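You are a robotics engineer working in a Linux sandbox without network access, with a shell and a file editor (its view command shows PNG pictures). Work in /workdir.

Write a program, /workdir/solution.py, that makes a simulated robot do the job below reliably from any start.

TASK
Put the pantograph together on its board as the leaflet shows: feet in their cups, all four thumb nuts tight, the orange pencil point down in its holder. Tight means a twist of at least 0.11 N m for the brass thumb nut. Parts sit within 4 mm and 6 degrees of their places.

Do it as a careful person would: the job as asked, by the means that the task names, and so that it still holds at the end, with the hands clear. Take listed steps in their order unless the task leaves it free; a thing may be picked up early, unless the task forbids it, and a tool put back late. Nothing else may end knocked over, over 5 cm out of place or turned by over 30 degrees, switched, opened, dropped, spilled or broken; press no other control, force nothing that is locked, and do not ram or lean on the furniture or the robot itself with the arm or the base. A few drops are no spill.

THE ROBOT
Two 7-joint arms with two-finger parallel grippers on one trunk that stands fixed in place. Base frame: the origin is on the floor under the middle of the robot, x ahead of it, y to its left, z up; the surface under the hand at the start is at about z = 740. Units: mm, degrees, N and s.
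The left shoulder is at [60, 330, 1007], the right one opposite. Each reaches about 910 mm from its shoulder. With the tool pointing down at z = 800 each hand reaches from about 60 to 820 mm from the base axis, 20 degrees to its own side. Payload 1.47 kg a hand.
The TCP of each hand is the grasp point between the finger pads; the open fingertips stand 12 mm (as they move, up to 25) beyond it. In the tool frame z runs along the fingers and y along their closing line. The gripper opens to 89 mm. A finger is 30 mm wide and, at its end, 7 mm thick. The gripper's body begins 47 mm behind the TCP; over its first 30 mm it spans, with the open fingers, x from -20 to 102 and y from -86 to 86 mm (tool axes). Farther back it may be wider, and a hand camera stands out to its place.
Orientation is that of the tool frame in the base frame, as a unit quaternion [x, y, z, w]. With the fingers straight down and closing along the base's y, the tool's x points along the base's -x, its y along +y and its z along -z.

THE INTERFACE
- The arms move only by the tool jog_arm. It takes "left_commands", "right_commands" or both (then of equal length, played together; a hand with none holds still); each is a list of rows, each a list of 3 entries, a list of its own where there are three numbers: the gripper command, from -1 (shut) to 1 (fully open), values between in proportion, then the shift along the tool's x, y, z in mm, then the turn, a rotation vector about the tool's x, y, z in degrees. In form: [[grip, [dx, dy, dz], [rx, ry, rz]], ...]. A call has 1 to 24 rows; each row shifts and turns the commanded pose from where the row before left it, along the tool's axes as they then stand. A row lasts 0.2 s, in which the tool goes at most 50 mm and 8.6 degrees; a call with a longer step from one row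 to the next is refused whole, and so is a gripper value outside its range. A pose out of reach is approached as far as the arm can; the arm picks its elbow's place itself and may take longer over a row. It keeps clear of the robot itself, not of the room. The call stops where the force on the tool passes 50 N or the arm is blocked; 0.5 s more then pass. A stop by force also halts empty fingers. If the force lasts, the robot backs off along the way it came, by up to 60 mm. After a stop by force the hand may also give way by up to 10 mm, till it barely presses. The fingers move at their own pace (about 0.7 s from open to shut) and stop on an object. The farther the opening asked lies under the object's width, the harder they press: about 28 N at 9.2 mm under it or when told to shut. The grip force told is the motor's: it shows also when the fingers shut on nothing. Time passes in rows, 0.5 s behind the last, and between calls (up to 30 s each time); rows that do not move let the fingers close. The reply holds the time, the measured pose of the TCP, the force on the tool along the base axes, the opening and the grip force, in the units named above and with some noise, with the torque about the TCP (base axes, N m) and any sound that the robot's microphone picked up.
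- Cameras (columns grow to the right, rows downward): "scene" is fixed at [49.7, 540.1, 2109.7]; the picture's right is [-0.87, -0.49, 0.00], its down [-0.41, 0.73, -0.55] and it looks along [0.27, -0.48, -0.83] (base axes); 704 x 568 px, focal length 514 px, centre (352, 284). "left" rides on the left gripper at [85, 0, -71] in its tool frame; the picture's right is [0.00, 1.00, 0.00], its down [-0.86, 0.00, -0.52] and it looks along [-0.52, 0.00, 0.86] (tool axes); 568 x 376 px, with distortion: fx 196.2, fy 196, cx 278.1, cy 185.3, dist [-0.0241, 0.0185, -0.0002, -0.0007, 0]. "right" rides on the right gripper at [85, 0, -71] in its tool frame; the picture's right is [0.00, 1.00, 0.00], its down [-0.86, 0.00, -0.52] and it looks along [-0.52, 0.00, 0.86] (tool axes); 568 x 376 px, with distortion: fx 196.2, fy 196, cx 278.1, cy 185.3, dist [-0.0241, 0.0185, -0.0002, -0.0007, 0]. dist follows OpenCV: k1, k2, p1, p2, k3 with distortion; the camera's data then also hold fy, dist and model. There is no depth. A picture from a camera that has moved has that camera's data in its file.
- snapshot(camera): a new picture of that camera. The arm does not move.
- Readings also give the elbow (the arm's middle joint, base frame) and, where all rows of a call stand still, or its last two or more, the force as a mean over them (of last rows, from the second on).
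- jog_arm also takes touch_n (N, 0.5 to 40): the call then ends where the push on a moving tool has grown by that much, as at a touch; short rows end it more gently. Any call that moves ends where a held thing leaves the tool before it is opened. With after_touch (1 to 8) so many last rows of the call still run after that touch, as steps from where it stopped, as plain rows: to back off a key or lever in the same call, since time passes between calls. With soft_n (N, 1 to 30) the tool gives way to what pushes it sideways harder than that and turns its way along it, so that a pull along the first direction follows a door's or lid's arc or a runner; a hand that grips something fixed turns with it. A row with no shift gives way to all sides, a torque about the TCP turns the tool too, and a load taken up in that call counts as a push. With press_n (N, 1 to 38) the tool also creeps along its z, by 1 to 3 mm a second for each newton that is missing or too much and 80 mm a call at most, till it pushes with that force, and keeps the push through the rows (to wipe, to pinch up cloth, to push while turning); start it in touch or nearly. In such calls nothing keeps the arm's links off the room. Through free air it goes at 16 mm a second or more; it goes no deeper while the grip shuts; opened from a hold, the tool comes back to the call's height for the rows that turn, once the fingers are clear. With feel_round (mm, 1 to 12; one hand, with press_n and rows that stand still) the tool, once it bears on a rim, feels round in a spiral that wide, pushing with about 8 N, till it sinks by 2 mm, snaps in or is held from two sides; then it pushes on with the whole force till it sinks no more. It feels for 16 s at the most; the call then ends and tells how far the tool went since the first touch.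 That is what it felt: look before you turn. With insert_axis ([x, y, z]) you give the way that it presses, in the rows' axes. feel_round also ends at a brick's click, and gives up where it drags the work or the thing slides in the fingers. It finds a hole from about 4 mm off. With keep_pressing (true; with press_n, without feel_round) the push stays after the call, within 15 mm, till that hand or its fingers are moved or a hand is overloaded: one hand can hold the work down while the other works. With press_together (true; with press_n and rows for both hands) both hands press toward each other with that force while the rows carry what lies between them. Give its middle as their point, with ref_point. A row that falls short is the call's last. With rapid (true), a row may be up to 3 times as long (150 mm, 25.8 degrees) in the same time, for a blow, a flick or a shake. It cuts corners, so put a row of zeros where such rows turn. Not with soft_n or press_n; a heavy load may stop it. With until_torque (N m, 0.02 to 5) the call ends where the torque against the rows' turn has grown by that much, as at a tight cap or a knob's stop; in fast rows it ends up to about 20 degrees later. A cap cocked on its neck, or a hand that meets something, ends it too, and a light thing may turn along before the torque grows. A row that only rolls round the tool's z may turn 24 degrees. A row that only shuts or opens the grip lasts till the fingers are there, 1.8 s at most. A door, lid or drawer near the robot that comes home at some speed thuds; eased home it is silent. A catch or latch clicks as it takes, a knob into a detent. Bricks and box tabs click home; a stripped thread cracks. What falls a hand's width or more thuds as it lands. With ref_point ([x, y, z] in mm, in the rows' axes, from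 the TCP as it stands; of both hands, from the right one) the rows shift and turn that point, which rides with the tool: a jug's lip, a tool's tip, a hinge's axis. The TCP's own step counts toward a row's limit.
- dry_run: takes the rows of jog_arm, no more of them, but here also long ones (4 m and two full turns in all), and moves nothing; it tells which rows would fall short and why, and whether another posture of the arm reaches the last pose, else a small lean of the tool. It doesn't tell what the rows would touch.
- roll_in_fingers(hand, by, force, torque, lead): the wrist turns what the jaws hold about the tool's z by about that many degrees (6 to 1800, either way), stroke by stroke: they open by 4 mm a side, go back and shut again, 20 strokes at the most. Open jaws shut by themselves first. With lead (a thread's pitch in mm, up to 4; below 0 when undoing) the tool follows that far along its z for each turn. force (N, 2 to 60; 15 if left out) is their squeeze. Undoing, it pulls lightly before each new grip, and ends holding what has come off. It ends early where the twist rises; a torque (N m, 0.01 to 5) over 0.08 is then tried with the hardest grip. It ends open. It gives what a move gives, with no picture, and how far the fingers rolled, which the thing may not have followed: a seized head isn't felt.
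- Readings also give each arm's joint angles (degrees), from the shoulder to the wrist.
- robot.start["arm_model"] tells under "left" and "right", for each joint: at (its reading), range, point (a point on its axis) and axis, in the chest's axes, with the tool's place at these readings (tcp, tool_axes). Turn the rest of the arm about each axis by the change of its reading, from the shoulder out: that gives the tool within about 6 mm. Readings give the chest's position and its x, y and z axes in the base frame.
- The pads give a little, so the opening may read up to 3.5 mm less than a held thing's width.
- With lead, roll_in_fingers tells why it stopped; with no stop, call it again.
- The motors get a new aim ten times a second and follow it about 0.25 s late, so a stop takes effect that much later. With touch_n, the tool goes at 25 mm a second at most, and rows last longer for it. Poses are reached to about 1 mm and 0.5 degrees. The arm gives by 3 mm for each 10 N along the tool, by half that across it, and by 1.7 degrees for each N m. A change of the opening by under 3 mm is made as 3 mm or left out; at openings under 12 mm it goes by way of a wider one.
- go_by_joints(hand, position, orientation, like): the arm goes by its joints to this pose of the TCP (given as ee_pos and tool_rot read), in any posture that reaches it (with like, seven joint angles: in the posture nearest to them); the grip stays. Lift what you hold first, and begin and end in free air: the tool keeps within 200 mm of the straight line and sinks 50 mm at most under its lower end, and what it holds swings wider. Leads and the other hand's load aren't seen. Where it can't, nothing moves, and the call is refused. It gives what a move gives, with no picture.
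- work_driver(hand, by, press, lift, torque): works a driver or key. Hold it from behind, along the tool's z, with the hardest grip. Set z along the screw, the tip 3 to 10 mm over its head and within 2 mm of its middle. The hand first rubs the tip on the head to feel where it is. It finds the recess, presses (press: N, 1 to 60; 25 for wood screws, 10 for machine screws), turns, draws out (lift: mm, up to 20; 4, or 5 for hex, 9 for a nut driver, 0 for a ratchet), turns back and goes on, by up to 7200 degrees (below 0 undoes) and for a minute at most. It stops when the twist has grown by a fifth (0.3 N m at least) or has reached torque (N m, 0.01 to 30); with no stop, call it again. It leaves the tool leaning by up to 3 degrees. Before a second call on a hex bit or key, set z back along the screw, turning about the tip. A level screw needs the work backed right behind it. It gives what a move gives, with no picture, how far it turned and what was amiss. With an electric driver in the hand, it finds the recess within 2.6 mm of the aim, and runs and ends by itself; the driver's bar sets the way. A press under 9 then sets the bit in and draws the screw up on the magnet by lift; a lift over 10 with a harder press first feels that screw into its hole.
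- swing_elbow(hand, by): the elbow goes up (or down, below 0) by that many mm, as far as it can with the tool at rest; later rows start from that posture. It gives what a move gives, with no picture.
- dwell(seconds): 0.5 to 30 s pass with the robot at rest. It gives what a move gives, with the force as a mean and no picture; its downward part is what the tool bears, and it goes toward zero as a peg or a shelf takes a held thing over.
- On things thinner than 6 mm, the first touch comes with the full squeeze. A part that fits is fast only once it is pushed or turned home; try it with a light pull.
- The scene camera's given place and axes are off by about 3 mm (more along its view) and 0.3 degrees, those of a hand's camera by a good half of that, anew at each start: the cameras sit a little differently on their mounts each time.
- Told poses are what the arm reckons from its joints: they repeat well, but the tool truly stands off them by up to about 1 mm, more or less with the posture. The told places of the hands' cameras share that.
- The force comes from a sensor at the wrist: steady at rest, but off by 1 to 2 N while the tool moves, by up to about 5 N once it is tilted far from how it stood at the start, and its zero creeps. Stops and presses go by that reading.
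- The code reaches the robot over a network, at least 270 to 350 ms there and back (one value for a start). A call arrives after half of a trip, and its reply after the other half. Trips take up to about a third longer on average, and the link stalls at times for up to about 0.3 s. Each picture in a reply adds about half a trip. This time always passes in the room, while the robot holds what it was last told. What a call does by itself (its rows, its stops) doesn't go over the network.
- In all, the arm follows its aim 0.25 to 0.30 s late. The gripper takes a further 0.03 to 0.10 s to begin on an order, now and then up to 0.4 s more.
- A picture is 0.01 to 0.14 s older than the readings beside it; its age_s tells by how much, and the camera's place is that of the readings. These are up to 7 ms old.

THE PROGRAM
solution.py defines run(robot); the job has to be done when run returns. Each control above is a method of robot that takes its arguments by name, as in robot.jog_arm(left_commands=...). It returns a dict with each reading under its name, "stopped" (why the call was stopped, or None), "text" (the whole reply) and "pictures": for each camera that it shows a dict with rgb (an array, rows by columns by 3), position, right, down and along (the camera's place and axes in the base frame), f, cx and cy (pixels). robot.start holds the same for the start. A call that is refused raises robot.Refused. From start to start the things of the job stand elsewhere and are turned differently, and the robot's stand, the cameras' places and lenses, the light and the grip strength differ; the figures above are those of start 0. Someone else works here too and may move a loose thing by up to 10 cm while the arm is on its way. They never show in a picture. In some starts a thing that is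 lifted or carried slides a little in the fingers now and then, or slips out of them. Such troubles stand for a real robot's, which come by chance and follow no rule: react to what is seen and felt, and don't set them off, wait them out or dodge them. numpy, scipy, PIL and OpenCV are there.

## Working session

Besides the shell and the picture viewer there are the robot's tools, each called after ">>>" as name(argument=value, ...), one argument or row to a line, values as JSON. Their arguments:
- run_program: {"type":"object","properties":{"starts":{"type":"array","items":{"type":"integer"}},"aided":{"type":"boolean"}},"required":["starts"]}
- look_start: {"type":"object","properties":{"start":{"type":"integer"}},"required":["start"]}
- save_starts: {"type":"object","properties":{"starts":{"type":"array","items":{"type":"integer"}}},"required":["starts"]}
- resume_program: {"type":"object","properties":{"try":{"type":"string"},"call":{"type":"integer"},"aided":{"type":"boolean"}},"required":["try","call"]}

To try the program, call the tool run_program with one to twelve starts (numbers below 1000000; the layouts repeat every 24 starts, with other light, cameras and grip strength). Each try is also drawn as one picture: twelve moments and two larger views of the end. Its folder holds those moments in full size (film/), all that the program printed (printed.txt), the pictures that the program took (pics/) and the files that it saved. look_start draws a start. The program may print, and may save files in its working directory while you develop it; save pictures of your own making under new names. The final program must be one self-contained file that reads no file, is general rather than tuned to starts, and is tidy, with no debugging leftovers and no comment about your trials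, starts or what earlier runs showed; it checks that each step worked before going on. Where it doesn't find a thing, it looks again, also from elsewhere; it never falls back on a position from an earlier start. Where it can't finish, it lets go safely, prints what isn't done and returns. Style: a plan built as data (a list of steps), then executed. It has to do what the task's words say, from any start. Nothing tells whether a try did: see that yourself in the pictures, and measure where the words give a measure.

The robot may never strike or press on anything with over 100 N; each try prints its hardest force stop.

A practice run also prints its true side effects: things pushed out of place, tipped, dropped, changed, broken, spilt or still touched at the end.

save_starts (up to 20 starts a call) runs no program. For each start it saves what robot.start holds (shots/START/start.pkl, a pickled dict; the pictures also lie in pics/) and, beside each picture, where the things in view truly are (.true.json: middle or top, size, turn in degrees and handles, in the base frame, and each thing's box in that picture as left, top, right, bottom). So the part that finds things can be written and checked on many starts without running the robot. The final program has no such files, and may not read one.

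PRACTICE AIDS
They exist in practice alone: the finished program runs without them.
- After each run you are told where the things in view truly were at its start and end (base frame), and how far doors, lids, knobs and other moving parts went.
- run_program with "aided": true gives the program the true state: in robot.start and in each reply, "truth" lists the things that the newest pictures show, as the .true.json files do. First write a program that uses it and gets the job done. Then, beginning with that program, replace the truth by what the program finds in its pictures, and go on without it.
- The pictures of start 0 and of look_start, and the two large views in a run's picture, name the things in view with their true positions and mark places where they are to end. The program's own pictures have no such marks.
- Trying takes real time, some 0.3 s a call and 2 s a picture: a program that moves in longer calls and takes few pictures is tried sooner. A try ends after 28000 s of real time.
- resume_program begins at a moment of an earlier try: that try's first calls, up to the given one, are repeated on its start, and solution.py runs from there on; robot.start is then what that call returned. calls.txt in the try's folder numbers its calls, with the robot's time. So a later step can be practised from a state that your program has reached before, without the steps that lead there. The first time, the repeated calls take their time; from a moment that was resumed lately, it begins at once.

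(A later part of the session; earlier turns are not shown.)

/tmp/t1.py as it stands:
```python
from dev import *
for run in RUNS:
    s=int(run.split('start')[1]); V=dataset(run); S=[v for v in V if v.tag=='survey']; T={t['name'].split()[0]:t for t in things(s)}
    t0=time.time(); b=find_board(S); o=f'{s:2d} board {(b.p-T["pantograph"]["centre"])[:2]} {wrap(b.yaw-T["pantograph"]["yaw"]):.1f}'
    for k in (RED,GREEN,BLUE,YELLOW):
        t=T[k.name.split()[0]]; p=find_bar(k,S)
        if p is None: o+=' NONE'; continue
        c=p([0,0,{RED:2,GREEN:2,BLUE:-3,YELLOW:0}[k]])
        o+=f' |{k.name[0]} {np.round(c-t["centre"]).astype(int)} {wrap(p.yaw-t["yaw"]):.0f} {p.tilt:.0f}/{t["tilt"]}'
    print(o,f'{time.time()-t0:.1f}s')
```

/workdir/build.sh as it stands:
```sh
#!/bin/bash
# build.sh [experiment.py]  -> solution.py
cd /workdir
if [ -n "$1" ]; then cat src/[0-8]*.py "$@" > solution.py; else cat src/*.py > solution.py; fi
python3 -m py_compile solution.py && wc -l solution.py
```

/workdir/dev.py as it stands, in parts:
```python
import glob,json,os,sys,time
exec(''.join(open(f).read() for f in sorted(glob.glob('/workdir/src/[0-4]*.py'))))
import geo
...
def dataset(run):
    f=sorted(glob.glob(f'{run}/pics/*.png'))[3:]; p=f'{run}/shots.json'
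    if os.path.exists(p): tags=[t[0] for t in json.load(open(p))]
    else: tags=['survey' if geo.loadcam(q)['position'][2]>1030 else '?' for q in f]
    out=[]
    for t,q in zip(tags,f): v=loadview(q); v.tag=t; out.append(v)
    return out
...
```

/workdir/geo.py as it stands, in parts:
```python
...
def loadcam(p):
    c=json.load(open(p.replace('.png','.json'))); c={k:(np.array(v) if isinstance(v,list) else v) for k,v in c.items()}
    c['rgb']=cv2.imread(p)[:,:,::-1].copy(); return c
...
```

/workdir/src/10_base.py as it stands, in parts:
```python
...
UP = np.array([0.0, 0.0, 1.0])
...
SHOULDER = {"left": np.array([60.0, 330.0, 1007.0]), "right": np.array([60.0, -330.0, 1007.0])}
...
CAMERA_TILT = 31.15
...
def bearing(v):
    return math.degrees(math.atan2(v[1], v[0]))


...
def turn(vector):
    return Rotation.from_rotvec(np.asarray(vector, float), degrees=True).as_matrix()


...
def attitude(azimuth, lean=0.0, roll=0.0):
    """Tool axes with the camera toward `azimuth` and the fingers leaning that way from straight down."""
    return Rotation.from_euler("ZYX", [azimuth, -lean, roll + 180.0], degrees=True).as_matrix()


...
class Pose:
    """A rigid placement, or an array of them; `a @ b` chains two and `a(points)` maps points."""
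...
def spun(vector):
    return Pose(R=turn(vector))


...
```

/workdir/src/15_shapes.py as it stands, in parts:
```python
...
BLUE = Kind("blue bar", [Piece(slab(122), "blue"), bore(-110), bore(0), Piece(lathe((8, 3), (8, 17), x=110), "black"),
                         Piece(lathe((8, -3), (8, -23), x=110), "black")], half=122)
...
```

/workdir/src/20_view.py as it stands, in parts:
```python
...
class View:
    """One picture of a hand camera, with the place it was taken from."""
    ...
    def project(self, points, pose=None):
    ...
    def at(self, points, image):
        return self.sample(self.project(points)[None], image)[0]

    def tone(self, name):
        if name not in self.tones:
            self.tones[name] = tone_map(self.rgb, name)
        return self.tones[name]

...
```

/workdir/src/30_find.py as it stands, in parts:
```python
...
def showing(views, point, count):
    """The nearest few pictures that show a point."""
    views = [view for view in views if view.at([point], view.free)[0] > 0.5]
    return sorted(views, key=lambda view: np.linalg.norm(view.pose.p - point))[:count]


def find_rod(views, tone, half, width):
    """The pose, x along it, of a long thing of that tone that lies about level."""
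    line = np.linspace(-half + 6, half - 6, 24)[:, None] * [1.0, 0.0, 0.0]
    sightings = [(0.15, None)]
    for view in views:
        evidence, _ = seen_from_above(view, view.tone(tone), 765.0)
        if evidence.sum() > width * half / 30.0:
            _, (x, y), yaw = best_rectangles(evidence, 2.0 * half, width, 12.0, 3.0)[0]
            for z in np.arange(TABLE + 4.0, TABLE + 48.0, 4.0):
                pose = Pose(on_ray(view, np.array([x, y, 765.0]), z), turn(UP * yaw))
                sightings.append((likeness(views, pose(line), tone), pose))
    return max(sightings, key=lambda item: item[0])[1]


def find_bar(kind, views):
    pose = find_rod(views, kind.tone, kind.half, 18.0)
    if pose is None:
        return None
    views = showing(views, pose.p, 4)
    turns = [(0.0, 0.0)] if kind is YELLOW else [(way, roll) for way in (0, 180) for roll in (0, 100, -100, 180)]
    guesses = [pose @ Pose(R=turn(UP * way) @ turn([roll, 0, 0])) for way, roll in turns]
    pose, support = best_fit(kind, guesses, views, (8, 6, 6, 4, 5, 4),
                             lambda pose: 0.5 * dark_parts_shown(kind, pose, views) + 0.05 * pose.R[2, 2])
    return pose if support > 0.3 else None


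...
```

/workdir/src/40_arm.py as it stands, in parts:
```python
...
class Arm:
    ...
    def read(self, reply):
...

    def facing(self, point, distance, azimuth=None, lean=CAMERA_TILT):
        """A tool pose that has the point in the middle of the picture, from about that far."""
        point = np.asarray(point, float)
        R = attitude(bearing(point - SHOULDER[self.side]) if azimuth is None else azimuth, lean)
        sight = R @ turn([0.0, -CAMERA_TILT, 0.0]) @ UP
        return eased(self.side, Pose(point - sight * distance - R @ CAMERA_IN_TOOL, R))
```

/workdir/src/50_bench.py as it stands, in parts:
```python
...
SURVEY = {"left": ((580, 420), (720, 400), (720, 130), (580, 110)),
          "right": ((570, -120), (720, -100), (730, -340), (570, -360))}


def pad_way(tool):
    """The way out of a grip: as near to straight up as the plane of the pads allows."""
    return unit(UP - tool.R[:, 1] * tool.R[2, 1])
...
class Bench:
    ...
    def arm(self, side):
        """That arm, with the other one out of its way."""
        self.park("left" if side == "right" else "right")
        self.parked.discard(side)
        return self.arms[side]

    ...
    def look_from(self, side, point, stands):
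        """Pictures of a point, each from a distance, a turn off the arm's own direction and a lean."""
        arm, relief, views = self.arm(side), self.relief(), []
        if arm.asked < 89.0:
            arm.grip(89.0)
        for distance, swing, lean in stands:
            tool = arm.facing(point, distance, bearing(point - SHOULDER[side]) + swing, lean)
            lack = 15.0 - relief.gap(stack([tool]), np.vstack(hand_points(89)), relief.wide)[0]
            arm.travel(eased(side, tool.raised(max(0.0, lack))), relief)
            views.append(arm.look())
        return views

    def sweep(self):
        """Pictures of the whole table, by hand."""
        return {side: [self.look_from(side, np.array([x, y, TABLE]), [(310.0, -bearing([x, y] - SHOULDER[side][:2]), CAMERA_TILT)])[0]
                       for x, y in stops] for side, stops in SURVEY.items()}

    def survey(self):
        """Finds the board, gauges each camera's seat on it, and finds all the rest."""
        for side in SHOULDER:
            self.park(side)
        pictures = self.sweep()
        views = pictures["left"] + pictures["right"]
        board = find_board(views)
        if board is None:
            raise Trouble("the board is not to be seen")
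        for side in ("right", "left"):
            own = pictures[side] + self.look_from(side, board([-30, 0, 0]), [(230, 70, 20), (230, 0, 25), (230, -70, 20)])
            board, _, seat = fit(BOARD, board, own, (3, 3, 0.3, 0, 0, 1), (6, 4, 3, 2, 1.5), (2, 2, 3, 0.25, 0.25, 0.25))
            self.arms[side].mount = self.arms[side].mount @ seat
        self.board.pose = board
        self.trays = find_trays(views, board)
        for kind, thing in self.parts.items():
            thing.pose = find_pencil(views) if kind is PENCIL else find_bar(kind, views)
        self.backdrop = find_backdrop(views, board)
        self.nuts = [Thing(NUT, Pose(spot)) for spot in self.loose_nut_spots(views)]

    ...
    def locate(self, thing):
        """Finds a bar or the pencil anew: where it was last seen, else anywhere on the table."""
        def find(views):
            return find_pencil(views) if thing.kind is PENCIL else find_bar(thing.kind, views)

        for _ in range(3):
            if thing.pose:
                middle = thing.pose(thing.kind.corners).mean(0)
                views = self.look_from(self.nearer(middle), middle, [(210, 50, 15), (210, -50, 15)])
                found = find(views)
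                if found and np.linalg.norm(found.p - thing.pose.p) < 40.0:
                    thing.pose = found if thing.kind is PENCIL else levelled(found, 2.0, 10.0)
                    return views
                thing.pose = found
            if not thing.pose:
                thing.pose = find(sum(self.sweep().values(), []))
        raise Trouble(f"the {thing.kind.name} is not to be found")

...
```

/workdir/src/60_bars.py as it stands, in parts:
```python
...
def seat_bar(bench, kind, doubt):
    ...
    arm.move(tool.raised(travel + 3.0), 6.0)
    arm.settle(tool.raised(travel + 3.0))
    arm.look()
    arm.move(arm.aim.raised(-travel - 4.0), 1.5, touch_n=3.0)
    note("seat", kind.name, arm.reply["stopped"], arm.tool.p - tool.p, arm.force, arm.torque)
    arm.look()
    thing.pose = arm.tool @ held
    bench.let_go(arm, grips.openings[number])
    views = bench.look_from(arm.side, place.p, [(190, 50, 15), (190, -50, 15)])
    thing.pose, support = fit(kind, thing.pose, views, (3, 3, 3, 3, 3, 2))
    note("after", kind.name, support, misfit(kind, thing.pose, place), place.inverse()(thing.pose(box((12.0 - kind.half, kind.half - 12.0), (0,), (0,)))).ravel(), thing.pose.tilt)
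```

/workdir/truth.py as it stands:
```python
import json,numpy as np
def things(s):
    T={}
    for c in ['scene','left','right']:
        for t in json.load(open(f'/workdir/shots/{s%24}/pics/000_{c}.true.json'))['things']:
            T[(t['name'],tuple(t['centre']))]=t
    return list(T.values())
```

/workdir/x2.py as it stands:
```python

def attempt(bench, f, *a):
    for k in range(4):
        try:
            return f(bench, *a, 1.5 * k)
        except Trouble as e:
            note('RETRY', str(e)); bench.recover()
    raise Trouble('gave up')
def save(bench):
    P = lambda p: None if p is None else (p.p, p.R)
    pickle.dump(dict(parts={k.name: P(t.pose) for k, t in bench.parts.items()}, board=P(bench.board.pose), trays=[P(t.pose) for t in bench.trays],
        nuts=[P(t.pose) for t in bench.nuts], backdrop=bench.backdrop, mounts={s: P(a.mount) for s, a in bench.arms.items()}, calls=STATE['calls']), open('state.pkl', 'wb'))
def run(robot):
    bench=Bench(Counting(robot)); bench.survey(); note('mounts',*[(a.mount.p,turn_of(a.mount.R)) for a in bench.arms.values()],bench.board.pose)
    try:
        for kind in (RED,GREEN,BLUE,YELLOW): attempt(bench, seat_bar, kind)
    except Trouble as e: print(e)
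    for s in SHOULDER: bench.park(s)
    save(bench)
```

View /workdir/runs/012_start13/film.png

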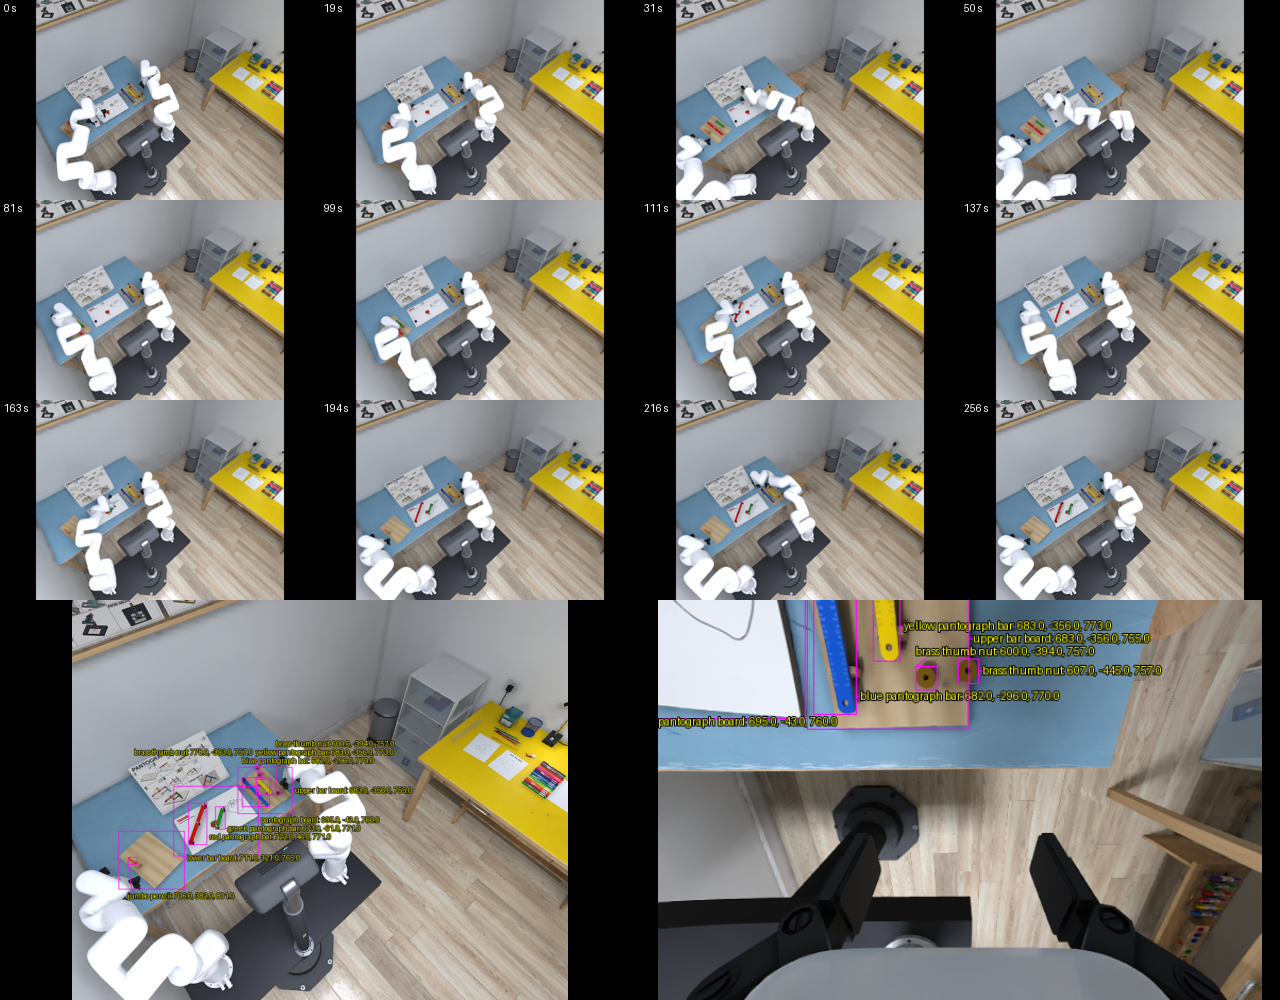

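```bash
cd /workdir && ls runs/012_start13/pics | sed -n 1,50p | tr '\n' ' '; cat mont.py; cat >> dev.py <<'EOF'
import pickle
def runviews(run):
    run=glob.glob(f'/workdir/runs/{run}*')[0]; out={}; files=sorted(glob.glob(f'{run}/pics/*.png')); meta=pickle.load(open(f'{run}/views.pkl','rb'))
    files=files[-len(meta):]
    for m,f in zip(meta,files):
        v=View(geo.loadcam(f),Pose(*m['tool']),m['opening'],Pose(*m['mount'])); v.name=f; v.side=m['side']; v.n=m['n']; out[m['n']]=v
    return out
def sheet(ims,cols,name='v/a.png'):
    h=max(i.shape[0] for i in ims); w=max(i.shape[1] for i in ims); rows=-(-len(ims)//cols); S=np.zeros((rows*h,cols*w,3),np.uint8)
    for k,i in enumerate(ims): S[k//cols*h:k//cols*h+i.shape[0],k%cols*w:k%cols*w+i.shape[1]]=i
    cv2.imwrite(name,S)
def raw(v,s=1,crop=None):
    im=cv2.resize(np.clip(v.rgb,0,255).astype(np.uint8)[:,:,::-1],None,fx=s,fy=s,interpolation=cv2.INTER_CUBIC)
    if crop is not None:
        c=v.project(crop[0]); r=crop[1]; im=cv2.getRectSubPix(im,(2*r*s,2*r*s),tuple(map(float,c*s)))
    cv2.putText(im,str(getattr(v,'n','')),(4,16),0,.5,(0,255,255),1); return im
EOF
cat > t11.py <<'EOF'
from dev import *
V=runviews('012')
sheet([raw(V[n]) for n in (23,24,33,34,37,38)],2)
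EOF
python t11.py
```

```text
000_left.json 000_left.png 000_right.json 000_right.png 000_scene.json 000_scene.png 006_left.json 006_left.png 008_left.json 008_left.png 011_left.json 011_left.png 013_left.json 013_left.png 017_right.json 017_right.png 020_right.json 020_right.png 022_right.json 022_right.png 025_right.json 025_right.png 027_right.json 027_right.png 030_right.json 030_right.png 033_right.json 033_right.png 037_left.json 037_left.png 039_left.json 039_left.png 042_left.json 042_left.png 045_left.json 045_left.png 047_left.json 047_left.png 051_left.json 051_left.png 061_left.json 061_left.png 064_left.json 064_left.png 066_left.json 066_left.png 075_left.json 075_left.png 078_left.json 078_left.png import sys,cv2,numpy as np
def mont(ims,cols,out,s=1.0):
    ims=[cv2.resize(i,None,fx=s,fy=s,interpolation=cv2.INTER_CUBIC if s>=1 else cv2.INTER_AREA) for i in ims]
    h=max(i.shape[0] for i in ims);w=max(i.shape[1] for i in ims)
    rows=-(-len(ims)//cols);M=np.zeros((rows*h,cols*w,3),np.uint8)
    for k,i in enumerate(ims):
        if i.ndim==2:i=np.dstack([i]*3)
        M[k//cols*h:k//cols*h+i.shape[0],k%cols*w:k%cols*w+i.shape[1]]=i
    cv2.imwrite(out,M)
if __name__=='__main__':
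    mont([cv2.imread(p) for p in sys.argv[4:]],int(sys.argv[2]),sys.argv[1],float(sys.argv[3]))
```

View /workdir/v/a.png

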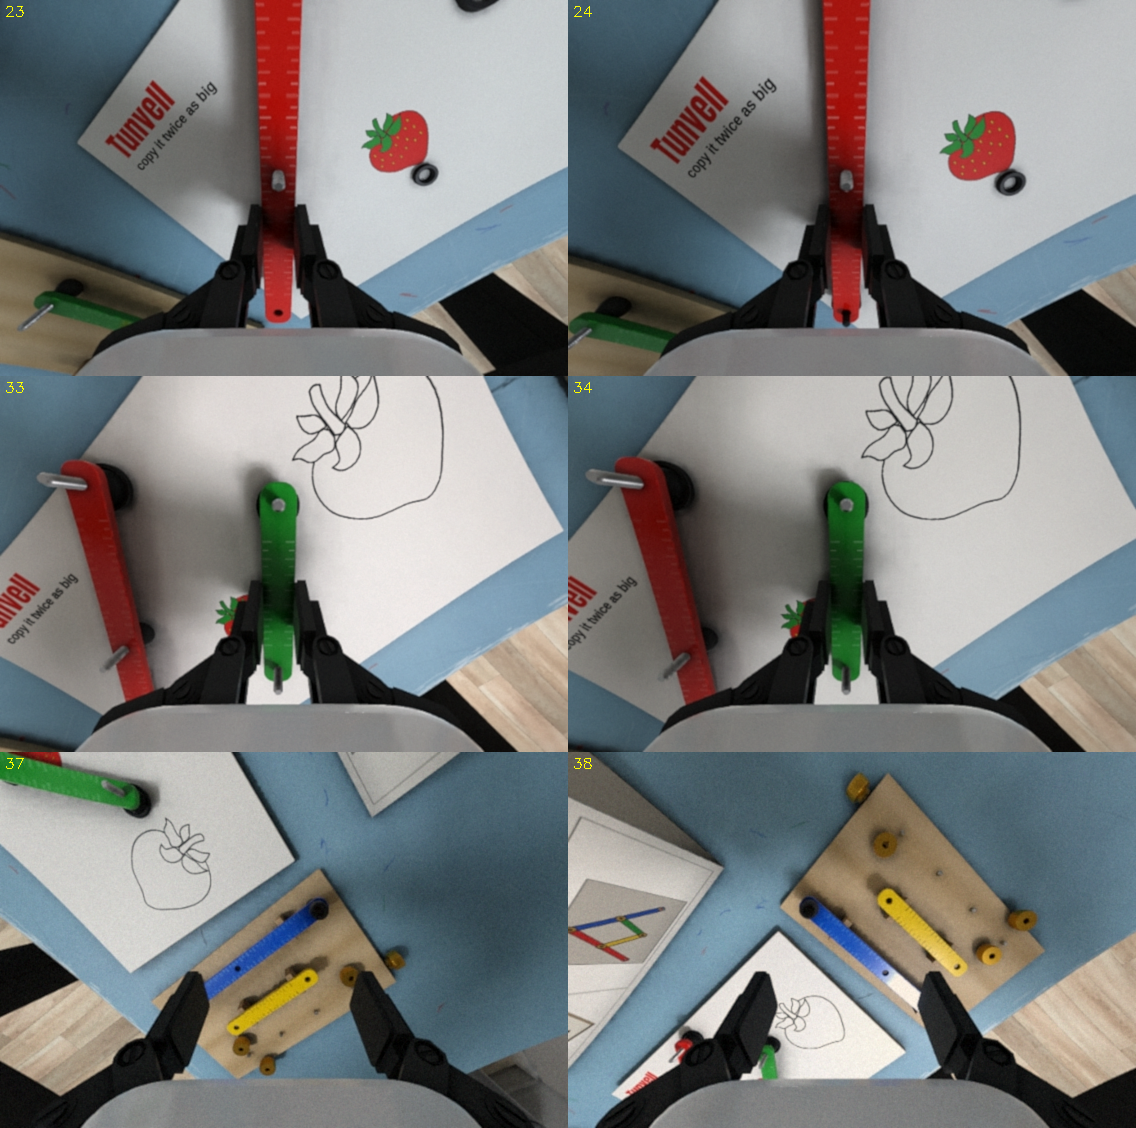

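```bash
cd /workdir && python - <<'EOF'
def sub(f,a,b):
    s=open(f).read(); assert s.count(a)==1,(f,a,s.count(a)); open(f,'w').write(s.replace(a,b))
sub('src/30_find.py','''    return max(sightings, key=lambda item: item[0])[1]


def find_bar(kind, views):
    pose = find_rod(views, kind.tone, kind.half, 18.0)
    if pose is None:
        return None
    views = showing(views, pose.p, 4)
''','''    pose = max(sightings, key=lambda item: item[0])[1]
    if pose is None:
        return None
    shifts = np.arange(-half - 80.0, half + 81.0, 2.0)
    line = pose(shifts[:, None] * [1.0, 0.0, 0.0])
    shown = np.array([view.at(line, view.free) > 0.9 for view in views])
    values = np.where(shown, [view.at(line, view.tone(tone)) for view in views], 0.0)
    evidence = (values.max(0) + values.sum(0) / np.maximum(shown.sum(0), 1) - 0.6) * shown.any(0)
    return pose @ Pose([shifts[np.argmax(np.convolve(evidence, np.ones(round(half) + 1), "same"))], 0.0, 0.0])


def find_bar(kind, views):
    pose = find_rod(views, kind.tone, kind.half, 18.0)
    if pose is None:
        return None
    views = showing(views, pose.p, 4)
''')
sub('src/40_arm.py','''    def facing(self, point, distance, azimuth=None, lean=CAMERA_TILT):
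        """A tool pose that has the point in the middle of the picture, from about that far."""
        point = np.asarray(point, float)
        R = attitude(bearing(point - SHOULDER[self.side]) if azimuth is None else azimuth, lean)
        sight = R @ turn([0.0, -CAMERA_TILT, 0.0]) @ UP
''','''    def facing(self, point, distance, swing, lean, high):
        """A tool pose that has the point `high` degrees above the middle of the picture, from about that far."""
        R = attitude(bearing(point - SHOULDER[self.side]) + swing, lean)
        sight = R @ turn([0.0, high - CAMERA_TILT, 0.0]) @ UP
''')
sub('src/50_bench.py','''"""Pictures of a point, each from a distance, a turn off the arm's own direction and a lean."""''','''"""Pictures of a point; each stand gives a distance, a turn off the arm's direction, a lean and a place in the picture."""''')
sub('src/50_bench.py','''        for distance, swing, lean in stands:
            tool = arm.facing(point, distance, bearing(point - SHOULDER[side]) + swing, lean)
''','''        for stand in stands:
            tool = arm.facing(point, *stand)
''')
sub('src/50_bench.py','[(310.0, -bearing([x, y] - SHOULDER[side][:2]), CAMERA_TILT)]','[(310, -bearing([x, y] - SHOULDER[side][:2]), CAMERA_TILT, 0)]')
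sub('src/50_bench.py','[(230, 70, 20), (230, 0, 25), (230, -70, 20)]','GAUGE_LOOKS')
sub('src/50_bench.py','[(210, 50, 15), (210, -50, 15)]','BAR_LOOKS')
sub('src/60_bars.py','[(190, 50, 15), (190, -50, 15)]','BAR_LOOKS')
sub('src/50_bench.py','''(730, -340), (570, -360))}
''','''(730, -340), (570, -360))}
GAUGE_LOOKS = ((230, 70, 20, 0), (230, 0, 25, 0), (230, -70, 20, 0))
BAR_LOOKS = ((200, 55, 5, 14), (200, -55, 5, 14))
NUT_LOOKS = ((150, 70, 0, 0), (160, 0, 30, 5), (150, -70, 0, 0))
''')
EOF
cat > t11.py <<'EOF'
from dev import *
V=runviews('012')
for a in ((37,38),(39,40),(41,42),(45,46)):
    t=time.time(); p=find_bar(BLUE,[V[n] for n in a]); print(p.p,p.yaw,p.tilt,time.time()-t)
EOF
python t11.py; cat t1.py; python t1.py 2>&1 | tail -30
```

```text
[ 662.51 -296.53  773.6 ] -179.3576600971152 179.79219697258227 0.9888663291931152
[ 662.48 -296.44  773.77] -179.3247767713707 179.81919351853338 0.8937723636627197
[ 661.75 -296.57  773.22] -179.33043385306902 179.68426139519278 0.9185643196105957
[ 662.8  -296.49  773.91] -179.35760707808828 179.7009356521467 0.8973414897918701
from dev import *
for run in RUNS:
    s,V,B=calibrated(run); S=[v for v in V if v.tag=='survey']; T={t['name'].split()[0]:t for t in things(s)}
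    t0=time.time(); o=f'{s:2d}'; known=[]
    for k in (RED,GREEN,BLUE,YELLOW):
        t=T[k.name.split()[0]]; p=find_bar(k,S)
        if p is None: o+=' NONE'; continue
        c=p([0,0,{RED:2,GREEN:2,BLUE:-3,YELLOW:0}[k]]); known.append((k,p))
        o+=f' |{k.name[0]} {np.round(c-t["centre"]).astype(int)} {wrap(p.yaw-t["yaw"]):.0f} {p.tilt:.0f}/{t["tilt"]}'
    p=find_pencil(S); o+=f' |p {np.round(p(52.5*UP)-T["jumbo"]["centre"]).astype(int)} {p.tilt:.0f}' if p else ' NONE'
    print(o,f'{time.time()-t0:.1f}s'); t0=time.time()
    N=[t for t in things(s) if t['name'].startswith('brass')]; o='    '
    for q in nut_spots(S,known):
        t=min(N,key=lambda t:np.linalg.norm(q-t['centre'])); o+=f' |{np.round(q-t["centre"])[:2].astype(int)}'
        W=showing([v for v in V if v.tag.startswith('brass')],q,3)
        if W:
            p=find_nut(W,q); o+=f' {np.round(p(-2*UP)-t["centre"]).astype(int)} {p.tilt:.0f}/{t["tilt"]}' if p else ' NONE'
    print(o,f'{time.time()-t0:.1f}s')
 1 |r [-1  2  0] -0 0/0 |g [0 2 1] -0 0/0 |b [0 1 1] 0 0/0 |y [0 1 2] -180 1/0 |p [-1  2  0] 1 9.2s
Traceback (most recent call last):
  File "/workdir/t1.py", line 13, in <module>
    for q in nut_spots(S,known):
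             ~~~~~~~~~^^^^^^^^^
TypeError: nut_spots() takes 1 positional argument but 2 were given
```

```bash
cd /workdir && cat > ed.py <<'EOF'
def sub(f,a,b,n=1):
    f=[g for g in __import__('glob').glob('/workdir/src/'+f+'*.py')+[f] if __import__('os').path.exists(g)][0]
    s=open(f).read(); assert s.count(a)==n,(f,a,s.count(a)); open(f,'w').write(s.replace(a,b))
def between(f,a,b,new):
    f=[g for g in __import__('glob').glob('/workdir/src/'+f+'*.py')+[f] if __import__('os').path.exists(g)][0]
    s=open(f).read(); i=s.index(a); j=len(s) if b is None else s.index(b,i+1); open(f,'w').write(s[:i]+new+s[j:])
EOF
python - <<'EOF'
from ed import *
sub('30','''    guesses = [pose @ Pose(R=turn(UP * way) @ turn([roll, 0, 0])) for way, roll in turns]
''','''    shifts = (0.0, 10.0, 20.0) if kind is BLUE else (0.0,)
    guesses = [pose @ spun(UP * way) @ Pose([shift, 0, 0], turn([roll, 0, 0])) for way, roll in turns for shift in shifts]
''')
EOF
python t11.py; sed -i '/^    N=/,$d' t1.py; python t1.py; ./build.sh dbg.py x2.py
```

```text
[ 682.28 -296.39  773.25] 0.7377737673392486 0.8665561973735074 1.1184616088867188
[ 682.32 -296.22  773.41] 0.7031577986040846 0.7262996197147326 1.1128172874450684
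[ 682.2  -296.32  773.11] 0.6659477780376286 0.5879026558870276 1.112929344177246
[ 682.43 -296.36  773.53] 0.7318000070346785 0.8343812219957127 1.0658929347991943
 1 |r [-1  2  0] -0 0/0 |g [0 2 1] -0 0/0 |b [0 1 1] 0 0/0 |y [0 1 2] -180 1/0 |p [-1  2  0] 1 10.1s
 3 |r [ 0 -1  0] -0 0/0 |g [ 0 -1  0] -0 2/0 |b [-1  2  0] 0 4/3 |y [-1  1  0] -0 1/0 |p [ 0 -1 -2] 1 9.0s
 5 |r [0 1 0] -0 1/0 |g [-1  1  0] 0 5/5 |b [1 0 1] 0 7/0 |y [0 1 0] 0 2/0 |p [-1  1  0] 1 9.0s
 6 |r [0 0 0] 0 1/0 |g [1 0 0] 0 1/0 |b [-1  2  0] 0 94/104 |y [-1  0  2] 180 2/0 |p [ 0  0 -1] 1 8.8s
11 |r [0 0 0] 0 0/0 |g [-1  0  0] -0 1/0 |b [0 1 0] 0 8/7 |y [0 1 1] 180 0/0 |p [-1  0  0] 1 9.6s
18 |r [0 0 1] 1 1/0 |g [-1  0  1] 0 1/0 |b [ 1  0 -1] 0 2/0 |y [0 0 0] 0 0/0 |p [-1  0 -1] 1 9.5s
19 |r [ 0  2 -1] 0 0/0 |g [ 0  2 -1] -0 5/5 |b [ 0 -1  1] -0 3/0 |y [ 0 -1  0] -0 1/0 |p [-1  2 -1] 1 9.8s
22 |r [ 0  1 -1] 0 0/0 |g [0 1 0] 0 1/0 |b [ 0 -1 -1] 0 2/0 |y [-1 -1  2] 0 1/0 |p [ 1  0 -2] 1 8.9s
27 |r [0 0 0] -0 1/0 |g [0 0 1] -0 2/0 |b [ 0 -1  1] 0 4/3 |y [ 0 -1  2] -0 0/0 |p [ 0  0 -1] 1 8.9s
29 |r [2 0 0] -0 1/0 |g [1 0 0] 0 5/5 |b [-3 -1  2] 0 5/0 |y [-3  0  1] -0 1/0 |p [1 0 0] 1 8.7s
30 |r [ 0 -1  0] 0 1/0 |g [ 1 -1  0] 0 0/0 |b [-1  2  0] 0 94/104 |y [0 1 0] 180 2/0 |p [0 0 0] 1 8.7s
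 4 |r [-1  0  0] -0 0/0 |g [-1  1  1] 0 1/0 |b [-1  0  2] -0 2/0 |y [-1  0  2] -0 2/0 |p [-2  0 -1] 1 9.4s
 7 |r [ 1  2 -1] 0 1/0 |g [1 1 0] 0 2/0 |b [0 1 0] 0 6/5 |y [-1  1  1] 0 5/0 |p [ 0  1 -1] 1 8.7s
 8 |r [0 1 1] 0 1/0 |g [-1  1  2] 0 1/0 |b [-1 -1 -1] 0 1/0 |y [-1 -1  1] 0 0/0 |p [0 1 0] 1 9.5s
1362 solution.py
```

>>> run_program(
  starts=[13,1,5],
)

```text
start 13: the program ran to its end; ended at 329 s after 188 calls; force stops 0; side effects: none; picture: runs/013_start13/film.png
truly, at the start (base frame, mm): pantograph board middle [695.0, -43.0, 760.0], turned -94.0 degrees; red pantograph bar middle [711.0, 321.0, 768.0], turned 14.0 degrees; green pantograph bar middle [725.0, 263.0, 768.0], turned 14.0 degrees; blue pantograph bar middle [682.0, -296.0, 770.0], turned 1.0 degrees; yellow pantograph bar middle [683.0, -356.0, 773.0], turned 1.0 degrees; jumbo pencil middle [706.0, 382.0, 801.0], turned -76.0 degrees; brass thumb nut middle [607.0, -445.0, 757.0], turned -25.0 degrees; brass thumb nut middle [778.0, -393.0, 757.0], turned -157.0 degrees; brass thumb nut middle [600.0, -394.0, 757.0], turned -54.0 degrees; brass thumb nut middle [834.0, -413.0, 752.0], turned -92.0 degrees; upper bar board middle [683.0, -356.0, 755.0], turned -89.0 degrees
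truly, at the end (base frame, mm): pantograph board middle [695.0, -43.0, 760.0], turned -94.0 degrees; red pantograph bar middle [722.0, 46.0, 771.0], turned -46.0 degrees; green pantograph bar middle [673.0, -61.0, 771.0], turned -46.0 degrees; blue pantograph bar middle [711.0, -101.0, 772.0], turned -142.0 degrees; yellow pantograph bar middle [678.0, 13.0, 775.0], turned 38.0 degrees; jumbo pencil middle [706.0, 382.0, 801.0], turned -76.0 degrees; brass thumb nut middle [607.0, -445.0, 757.0], turned -25.0 degrees; brass thumb nut middle [778.0, -393.0, 757.0], turned -157.0 degrees; brass thumb nut middle [600.0, -394.0, 757.0], turned -54.0 degrees; upper bar board middle [683.0, -356.0, 755.0], turned -89.0 degrees; lower bar board middle [711.0, 321.0, 765.0], turned -76.0 degrees

start 1: the program ran to its end; ended at 456 s after 267 calls; force stops 0; side effects: none; picture: runs/013_start1/film.png
truly, at the start (base frame, mm): pantograph board middle [658.0, 76.0, 760.0], turned 87.0 degrees; red pantograph bar middle [668.0, 425.0, 768.0], turned -10.0 degrees; green pantograph bar middle [619.0, 354.0, 768.0], turned -7.0 degrees; blue pantograph bar middle [627.0, -192.0, 770.0], turned -11.0 degrees; yellow pantograph bar middle [696.0, -252.0, 773.0], turned -3.0 degrees; jumbo pencil middle [688.0, 483.0, 801.0], turned -100.0 degrees; brass thumb nut middle [819.0, -375.0, 748.0], turned 16.0 degrees; brass thumb nut middle [593.0, -346.0, 752.0], turned 5.0 degrees; brass thumb nut middle [778.0, -267.0, 757.0], turned 25.0 degrees; brass thumb nut middle [773.0, -343.0, 757.0], turned -10.0 degrees; upper bar board middle [696.0, -252.0, 755.0], turned -93.0 degrees
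truly, at the end (base frame, mm): pantograph board middle [658.0, 76.0, 760.0], turned 87.0 degrees; red pantograph bar middle [634.0, -14.0, 771.0], turned 135.0 degrees; green pantograph bar middle [680.0, 94.0, 771.0], turned 135.0 degrees; blue pantograph bar middle [641.0, 133.0, 772.0], turned 39.0 degrees; jumbo pencil middle [688.0, 483.0, 801.0], turned -100.0 degrees; brass thumb nut middle [593.0, -346.0, 752.0], turned 5.0 degrees; lower bar board middle [668.0, 425.0, 765.0], turned -100.0 degrees; upper bar board middle [696.0, -252.0, 755.0], turned -93.0 degrees
truly, parts that move: pink mailer front wall turns from 90 (shut) to 0 (open) degrees: 0 at the start, 0 to 0 on the way, 0 at the end
gave up

start 5: the program ran to its end; ended at 329 s after 191 calls; force stops 0; side effects: none; picture: runs/013_start5/film.png
truly, at the start (base frame, mm): pantograph board middle [717.0, 89.0, 760.0], turned -88.0 degrees; red pantograph bar middle [727.0, 450.0, 768.0], turned 0.0 degrees; green pantograph bar middle [708.0, 365.0, 764.0], turned 169.0 degrees; blue pantograph bar middle [735.0, -150.0, 770.0], turned 0.0 degrees; yellow pantograph bar middle [735.0, -210.0, 773.0], turned 0.0 degrees; jumbo pencil middle [737.0, 511.0, 801.0], turned -90.0 degrees; brass thumb nut middle [596.0, -335.0, 748.0], turned -21.0 degrees; brass thumb nut middle [713.0, -313.0, 752.0], turned 175.0 degrees; brass thumb nut middle [617.0, -212.0, 757.0], turned -164.0 degrees; brass thumb nut middle [883.0, -244.0, 752.0], turned -117.0 degrees; upper bar board middle [735.0, -210.0, 755.0], turned -90.0 degrees
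truly, at the end (base frame, mm): pantograph board middle [717.0, 89.0, 760.0], turned -88.0 degrees; red pantograph bar middle [733.0, 181.0, 771.0], turned -40.0 degrees; green pantograph bar middle [696.0, 70.0, 773.0], turned 140.0 degrees; blue pantograph bar middle [739.0, 34.0, 772.0], turned -136.0 degrees; yellow pantograph bar middle [735.0, -210.0, 773.0], turned 0.0 degrees; jumbo pencil middle [737.0, 511.0, 801.0], turned -90.0 degrees; brass thumb nut middle [596.0, -335.0, 748.0], turned -21.0 degrees; brass thumb nut middle [713.0, -313.0, 752.0], turned 175.0 degrees; brass thumb nut middle [617.0, -212.0, 757.0], turned -164.0 degrees; brass thumb nut middle [883.0, -244.0, 752.0], turned -117.0 degrees; lower bar board middle [727.0, 450.0, 765.0], turned -90.0 degrees; upper bar board middle [735.0, -210.0, 755.0], turned -90.0 degrees
gave up
```

```bash
cd /workdir; for r in runs/013*; do echo $r; grep -E "seat [a-z]* bar|after|RETRY|relay|pick [a-z]* bar [lr]|SOUND|JOINTS" $r/log.txt | sed 's/stopped in row \([0-9]*\).*the tool got/touch\1/' | cut -c1-200; tail -1 $r/log.txt | cut -c1-60; done
```

```text
runs/013_start1
[123s c36 p18] relay -> (0.94 left 1116 <[638.   0. 769.] y60.0 t0.0>)
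[152s c51 p20] pick red bar left 1116 <[629.7 432.3 784.6] y-10.4 t170.0> (. .) -> <[34.2 -0.3 24.8] y0.2 t169.7>
[187s c62 p23] relay -> (inf None None None)
[187s c62 p23] RETRY no hand can get a useful grip on the red bar
[228s c83 p27] pick red bar left 1318 <[658.9  35.  789.6] y-119.9 t175.0> (. .) -> <[35.4  1.  23.6] y180.0 t174.4>
[263s c96 p30] seat red bar touch8 [-0.5   0.04  9.1 ] [-1.3 -0.3  0.2] [-0.05 -0.09 -0.1 ]
[281s c104 p33] after red bar 0.88 (0.93 0.97) [-110.38    0.03    0.97  109.62    0.85    0.91] 0.63
[316s c119 p37] pick green bar left 951 <[640.3 352.  786.7] y-7.3 t160.0> (. .) -> <[-14.3  -0.1  26. ] y-0.0 t160.2>
[353s c132 p40] seat green bar None [ 0.12 -0.86  0.05] [ 1.5 -1.9  0.5] [-0.02 -0.1   0.05]
[373s c140 p43] after green bar 0.88 (1.56 1.34) [-53.71   0.88   1.34  56.29   0.53   0.78] 0.55
[416s c158 p47] pick blue bar right 981 <[ 581.6 -182.7  793.5] y-10.7 t170.0> (. .) -> <[42.7  0.1 26.5] y0.1 t170.2>
[428s c161 p48] RETRY the right hand did not get to [585. 127. 837.]: None
[445s c165 p48] RETRY the right hand did not get to [ 480. -429.  960.]: None
[508s c188 p54] pick blue bar left 981 <[623.3  80.3 795.5] y38.7 t170.0> (. .) -> <[42.1  0.  26.3] y0.0 t170.4>
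[548s c201 p57] seat blue bar None [1.09 0.71 1.03] [-0.5 -0.9  0.8] [ 0.19 -0.25 -0.02]
[566s c209 p60] after blue bar 0.78 (1.13 4.02) [-109.12    0.43    3.78  110.88   -0.71    4.02] 4.68
[609s c229 p64] pick yellow bar right 830 <[ 688.3 -251.3  792.8] y-2.8 t170.0> (. .) -> <[ 4.1 -0.1 19.9] y180.0 t170.4>
[649s c242 p67] seat yellow bar None [ 0.42 -0.3   0.27] [0.5 0.3 1. ] [-0.14  0.06 -0.01]
[668s c249 p69] RETRY the right hand did not get to [643.  36. 892.]: None
[680s c254 p70] RETRY the right hand did not get to [641.  34. 893.]: None
[692s c259 p71] RETRY the right hand did not get to [641.  34. 893.]: None
[704s c264 p72] RETRY the right hand did not get to [641.  34. 893.]: None
[704s c264 p72] RETRY the right hand did not get to [641.  3
runs/013_start13
[152s c49 p20] pick red bar left 1116 <[674.1 310.1 786.2] y13.7 t170.0> (. .) -> <[34.8  1.6 25. ] y0.1 t170.4>
[186s c62 p23] seat red bar None [0.13 0.4  0.64] [-0.3 -0.3  1.6] [-0.18 -0.3   0.02]
[202s c70 p26] after red bar 0.86 (0.79 0.92) [-109.64    0.7     0.92  110.36    0.05    0.34] 0.36
[239s c89 p30] pick green bar left 715 <[716.4 258.6 787.5] y13.8 t165.0> (. .) -> <[ 4.1  1.6 23.1] y-0.3 t165.4>
[278s c102 p33] seat green bar touch5 [0.1  0.01 0.73] [-1.2  0.2  0.2] [-0.03 -0.11  0.  ]
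[296s c110 p36] after green bar 0.84 (0.91 1.32) [-54.22   0.46   1.32  55.78   0.29   1.04] 0.88
[344s c130 p40] pick blue bar right 816 <[ 640.5 -296.8  791.9] y0.6 t160.0> (. .) -> <[46.1  0.3  4.6] y-0.1 t160.0>
[390s c143 p43] seat blue bar touch15 [-0.07  0.66  0.02] [0.3 1.3 0.3] [0.09 0.06 0.02]
[416s c152 p46] after blue bar 0.81 (1.81 0.71) [-111.49   -1.03   -0.71  108.51   -0.28   -0.19] 0.35
[453s c166 p50] pick yellow bar right 830 <[ 675.8 -356.6  790.4] y0.6 t170.0> (. .) -> <[ 3.9  0.4 19.8] y0.1 t169.9>
[496s c179 p53] seat yellow bar touch11 [-0.52  0.15  8.14] [-0.2  0.5 -0.5] [ 0.03  0.04 -0.01]
[517s c187 p56] after yellow bar 0.72 (0.94 0.25) [-55.25   0.8    0.25  54.75   0.91  -0.11] 0.33
[517s c187 p56] after yellow bar 0.72 (0.94 0.25) [-55.25   
runs/013_start5
[149s c49 p20] pick red bar left 1116 <[687.6 450.5 786.4] y-0.1 t170.0> (. .) -> <[35.5 -0.3 25.1] y-0.0 t170.3>
[180s c62 p23] seat red bar touch9 [-0.13  0.54  8.65] [ 1.  -0.4 -0.9] [-0.06  0.07  0.01]
[196s c70 p26] after red bar 0.84 (0.96 2.68) [-109.73    0.78    2.68  110.27    0.92    2.66] 0.24
[231s c89 p30] pick green bar left 708 <[701.  366.2 783.9] y-10.8 t174.9> (. .) -> <[ 3.6 -0.1 21.8] y0.4 t169.8>
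[265s c102 p33] seat green bar touch3 [ 0.5  -0.15  4.64] [0.6 0.1 0.4] [-0.02  0.07 -0.01]
[284s c110 p36] after green bar 0.85 (1.13 7.18) [-54.18   0.37   7.18  55.74   0.86   2.97] 2.20
[303s c115 p38] relay -> (3.14 right 833 <[554.  -79.7 754.2] y-90.0 t4.9>)
[330s c129 p40] pick blue bar right 833 <[ 687.5 -150.3  795.3] y-0.0 t175.0> (. .) -> <[49.8  0.5 17.2] y0.1 t174.9>
[398s c153 p45] pick blue bar right 1072 <[554.2 -50.9 772.4] y89.8 t150.5> (. .) -> <[-34.1  -0.3   0.2] y179.9 t144.4>
[440s c166 p48] seat blue bar touch15 [-0.25 -0.5   0.87] [-0.8 -1.   0.3] [ 0.09 -0.08  0.04]
[459s c173 p50] RETRY the right hand did not get to [658.  23. 892.]: None
[470s c178 p51] RETRY the right hand did not get to [664.  11. 893.]: None
[482s c183 p52] RETRY the right hand did not get to [664.  11. 893.]: None
[494s c188 p53] RETRY the right hand did not get to [664.  11. 893.]: None
[494s c188 p53] RETRY the right hand did not get to [664.  1
```

```bash
cd /workdir; ls runs/013_start1 | head; sed -n 158,166p runs/013_start1/calls.txt | cut -c1-260; echo; sed -n 9,60p runs/013_start1/log.txt | grep -v "in_hand [lr]" | cut -c1-190 | head -48
```

```text
calls.txt
film
film.png
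log.txt
pics
printed.txt
solution.py
state.pkl
views.pkl
158 276.2 s snapshot
159 279.5 s jog_arm
160 279.8 s snapshot
161 281.0 s jog_arm
162 284.5 s jog_arm
163 286.1 s jog_arm
164 288.2 s jog_arm
165 289.4 s jog_arm
166 290.8 s jog_arm

[99s c32 p16] mounts ([ 1.88 -0.59  0.46] [-0.02 -0.12 -0.03]) ([0.81 1.04 2.25] [ 0.08  0.17 -0.17]) <[658.1  76.4 752. ] y87.3 t0.0>
[122s c36 p18] find_bar red bar (. .) -> <[667.5 425.4 766.3] y-10.4 t0.1>
[122s c36 p18] locate red bar -> (. .)
[123s c36 p18] relay -> (0.94 left 1116 <[638.   0. 769.] y60.0 t0.0>)
[131s c39 p19]   fit pick red bar (19) s 0.95 <[667.4 425.2 766.2] y-10.4 t0.1> d [-0.08 -0.26 -0.05] [-0.04 -0.06 -0.04]
[131s c39 p19]   fit pick red bar (19 19 17 18) s 0.89 <[667.4 425.2 766.2] y-10.4 t0.0> d [-0.05 -0.19 -0.03] [-0.   -0.02 -0.01]
[152s c51 p20] pick red bar left 1116 <[629.7 432.3 784.6] y-10.4 t170.0> (. .) -> <[34.2 -0.3 24.8] y0.2 t169.7>
[171s c55 p21] STOP left stopped in row 6 (left hand): the force on the tool changed by as much as was asked; the commanded pose now lies on the row's line, as far along as the tool got
[176s c57 p21] put_down left red bar <[34.2 -0.3 24.8] y0.2 t169.7> <[638.   0. 769.] y60.0 t0.0> 34.00 -> None
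[187s c62 p23] find_bar red bar (. .) -> <[638.7  -0.  770.7] y-120.0 t142.5>
[187s c62 p23] locate red bar -> (. .)
[187s c62 p23] relay -> (inf None None None)
[187s c62 p23] RETRY no hand can get a useful grip on the red bar
[201s c68 p25] find_bar red bar (. .) -> <[638.9   0.2 768.3] y60.1 t0.4>
[201s c68 p25] locate red bar -> (. .)
[208s c71 p26]   fit pick red bar (26) s 0.84 <[638.7   1.2 769.1] y60.1 t0.2> d [0.77 0.61 0.8 ] [-0.21  0.08  0.01]
[208s c71 p26]   fit pick red bar (26 26 24 25) s 0.81 <[638.5   0.3 766.3] y60.2 t0.2> d [-0.09  0.41 -1.99] [-0.    0.18  0.08]
[228s c83 p27] pick red bar left 1318 <[658.9  35.  789.6] y-119.9 t175.0> (. .) -> <[35.4  1.  23.6] y180.0 t174.4>
[239s c87 p29]   fit seat_bar board (28 29) s 0.71 <[657.8  76.8 752. ] y87.3 t0.0> d [0.44 0.38 0.  ] [ 0.  0. -0.]
[263s c96 p30] STOP left stopped in row 8 (left hand): the force on the tool changed by as much as was asked; the commanded pose now lies on the row's line, as far along as the tool got
[263s c96 p30] seat red bar stopped in row 8 (left hand): the force on the tool changed by as much as was asked; the commanded pose now lies on the row's line, as far along as the tool got [
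[281s c104 p33]   fit seat_bar red bar (32 33) s 0.88 <[633.7 -14.1 769.9] y135.5 t0.6> d [-0.63  0.09 -8.34] [ 0.74 -0.27  0.34]
[281s c104 p33] after red bar 0.88 (0.93 0.97) [-110.38    0.03    0.97  109.62    0.85    0.91] 0.63
[295s c108 p35] find_bar green bar (. .) -> <[618.9 354.8 767. ] y-7.3 t0.1>
[295s c108 p35] locate green bar -> (. .)
[303s c111 p36]   fit pick green bar (36) s 0.84 <[619.  354.5 766.6] y-7.3 t0.1> d [ 0.12 -0.22 -0.35] [ 0.08 -0.13 -0.04]
[303s c111 p36]   fit pick green bar (36 36 34 35) s 0.84 <[619.  354.6 766.7] y-7.4 t0.1> d [ 0.12 -0.14 -0.32] [ 0.   -0.06 -0.06]
[316s c119 p37]   fit in_hand green bar (37) s 0.82 <[-14.3  -0.1  26. ] y-0.0 t160.2> d [-0.2   0.07  0.02] [0.08 0.21 0.  ]
[316s c119 p37] pick green bar left 951 <[640.3 352.  786.7] y-7.3 t160.0> (. .) -> <[-14.3  -0.1  26. ] y-0.0 t160.2>
[331s c123 p39]   fit in_hand green bar (38 39) s 0.49 <[-14.7  -0.   26.5] y0.0 t160.2> d [-0.53 -0.02 -0.29] [ 0.05 -0.04 -0.01]
[331s c123 p39]   fit seat_bar board (38 39) s 0.76 <[658.8  76.4 752. ] y87.4 t0.0> d [-0.34 -0.99  0.  ] [0.   0.   0.12]
[353s c132 p40] seat green bar None [ 0.12 -0.86  0.05] [ 1.5 -1.9  0.5] [-0.02 -0.1   0.05]
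[373s c140 p43]   fit seat_bar green bar (42 43) s 0.88 <[679.3  94.9 770.1] y135.2 t0.5> d [2.02 0.06 0.96] [ 0.2   0.15 -0.1 ]
[373s c140 p43] after green bar 0.88 (1.56 1.34) [-53.71   0.88   1.34  56.29   0.53   0.78] 0.55
[390s c145 p45] find_bar blue bar (. .) -> <[ 627.1 -191.3  775.2] y-10.7 t1.2>
[390s c145 p45] locate blue bar -> (. .)
[397s c148 p46]   fit pick blue bar (46) s 0.68 <[ 626.7 -191.1  774.9] y-10.8 t0.2> d [-0.47  0.18 -0.34] [-0.   -0.17 -0.09]
[397s c148 p46]   fit pick blue bar (46 46 44 45) s 0.66 <[ 626.9 -191.1  775.3] y-10.8 t0.1> d [-0.29  0.14  0.12] [ 0.    0.05 -0.05]
[416s c158 p47]   fit in_hand blue bar (47) s 0.82 <[42.7  0.1 26.5] y0.1 t170.2> d [ 0.05 -0.12 -0.54] [ 0.   -0.32 -0.13]
[416s c158 p47] pick blue bar right 981 <[ 581.6 -182.7  793.5] y-10.7 t170.0> (. .) -> <[42.7  0.1 26.5] y0.1 t170.2>
[428s c161 p48] RETRY the right hand did not get to [585. 127. 837.]: None
```

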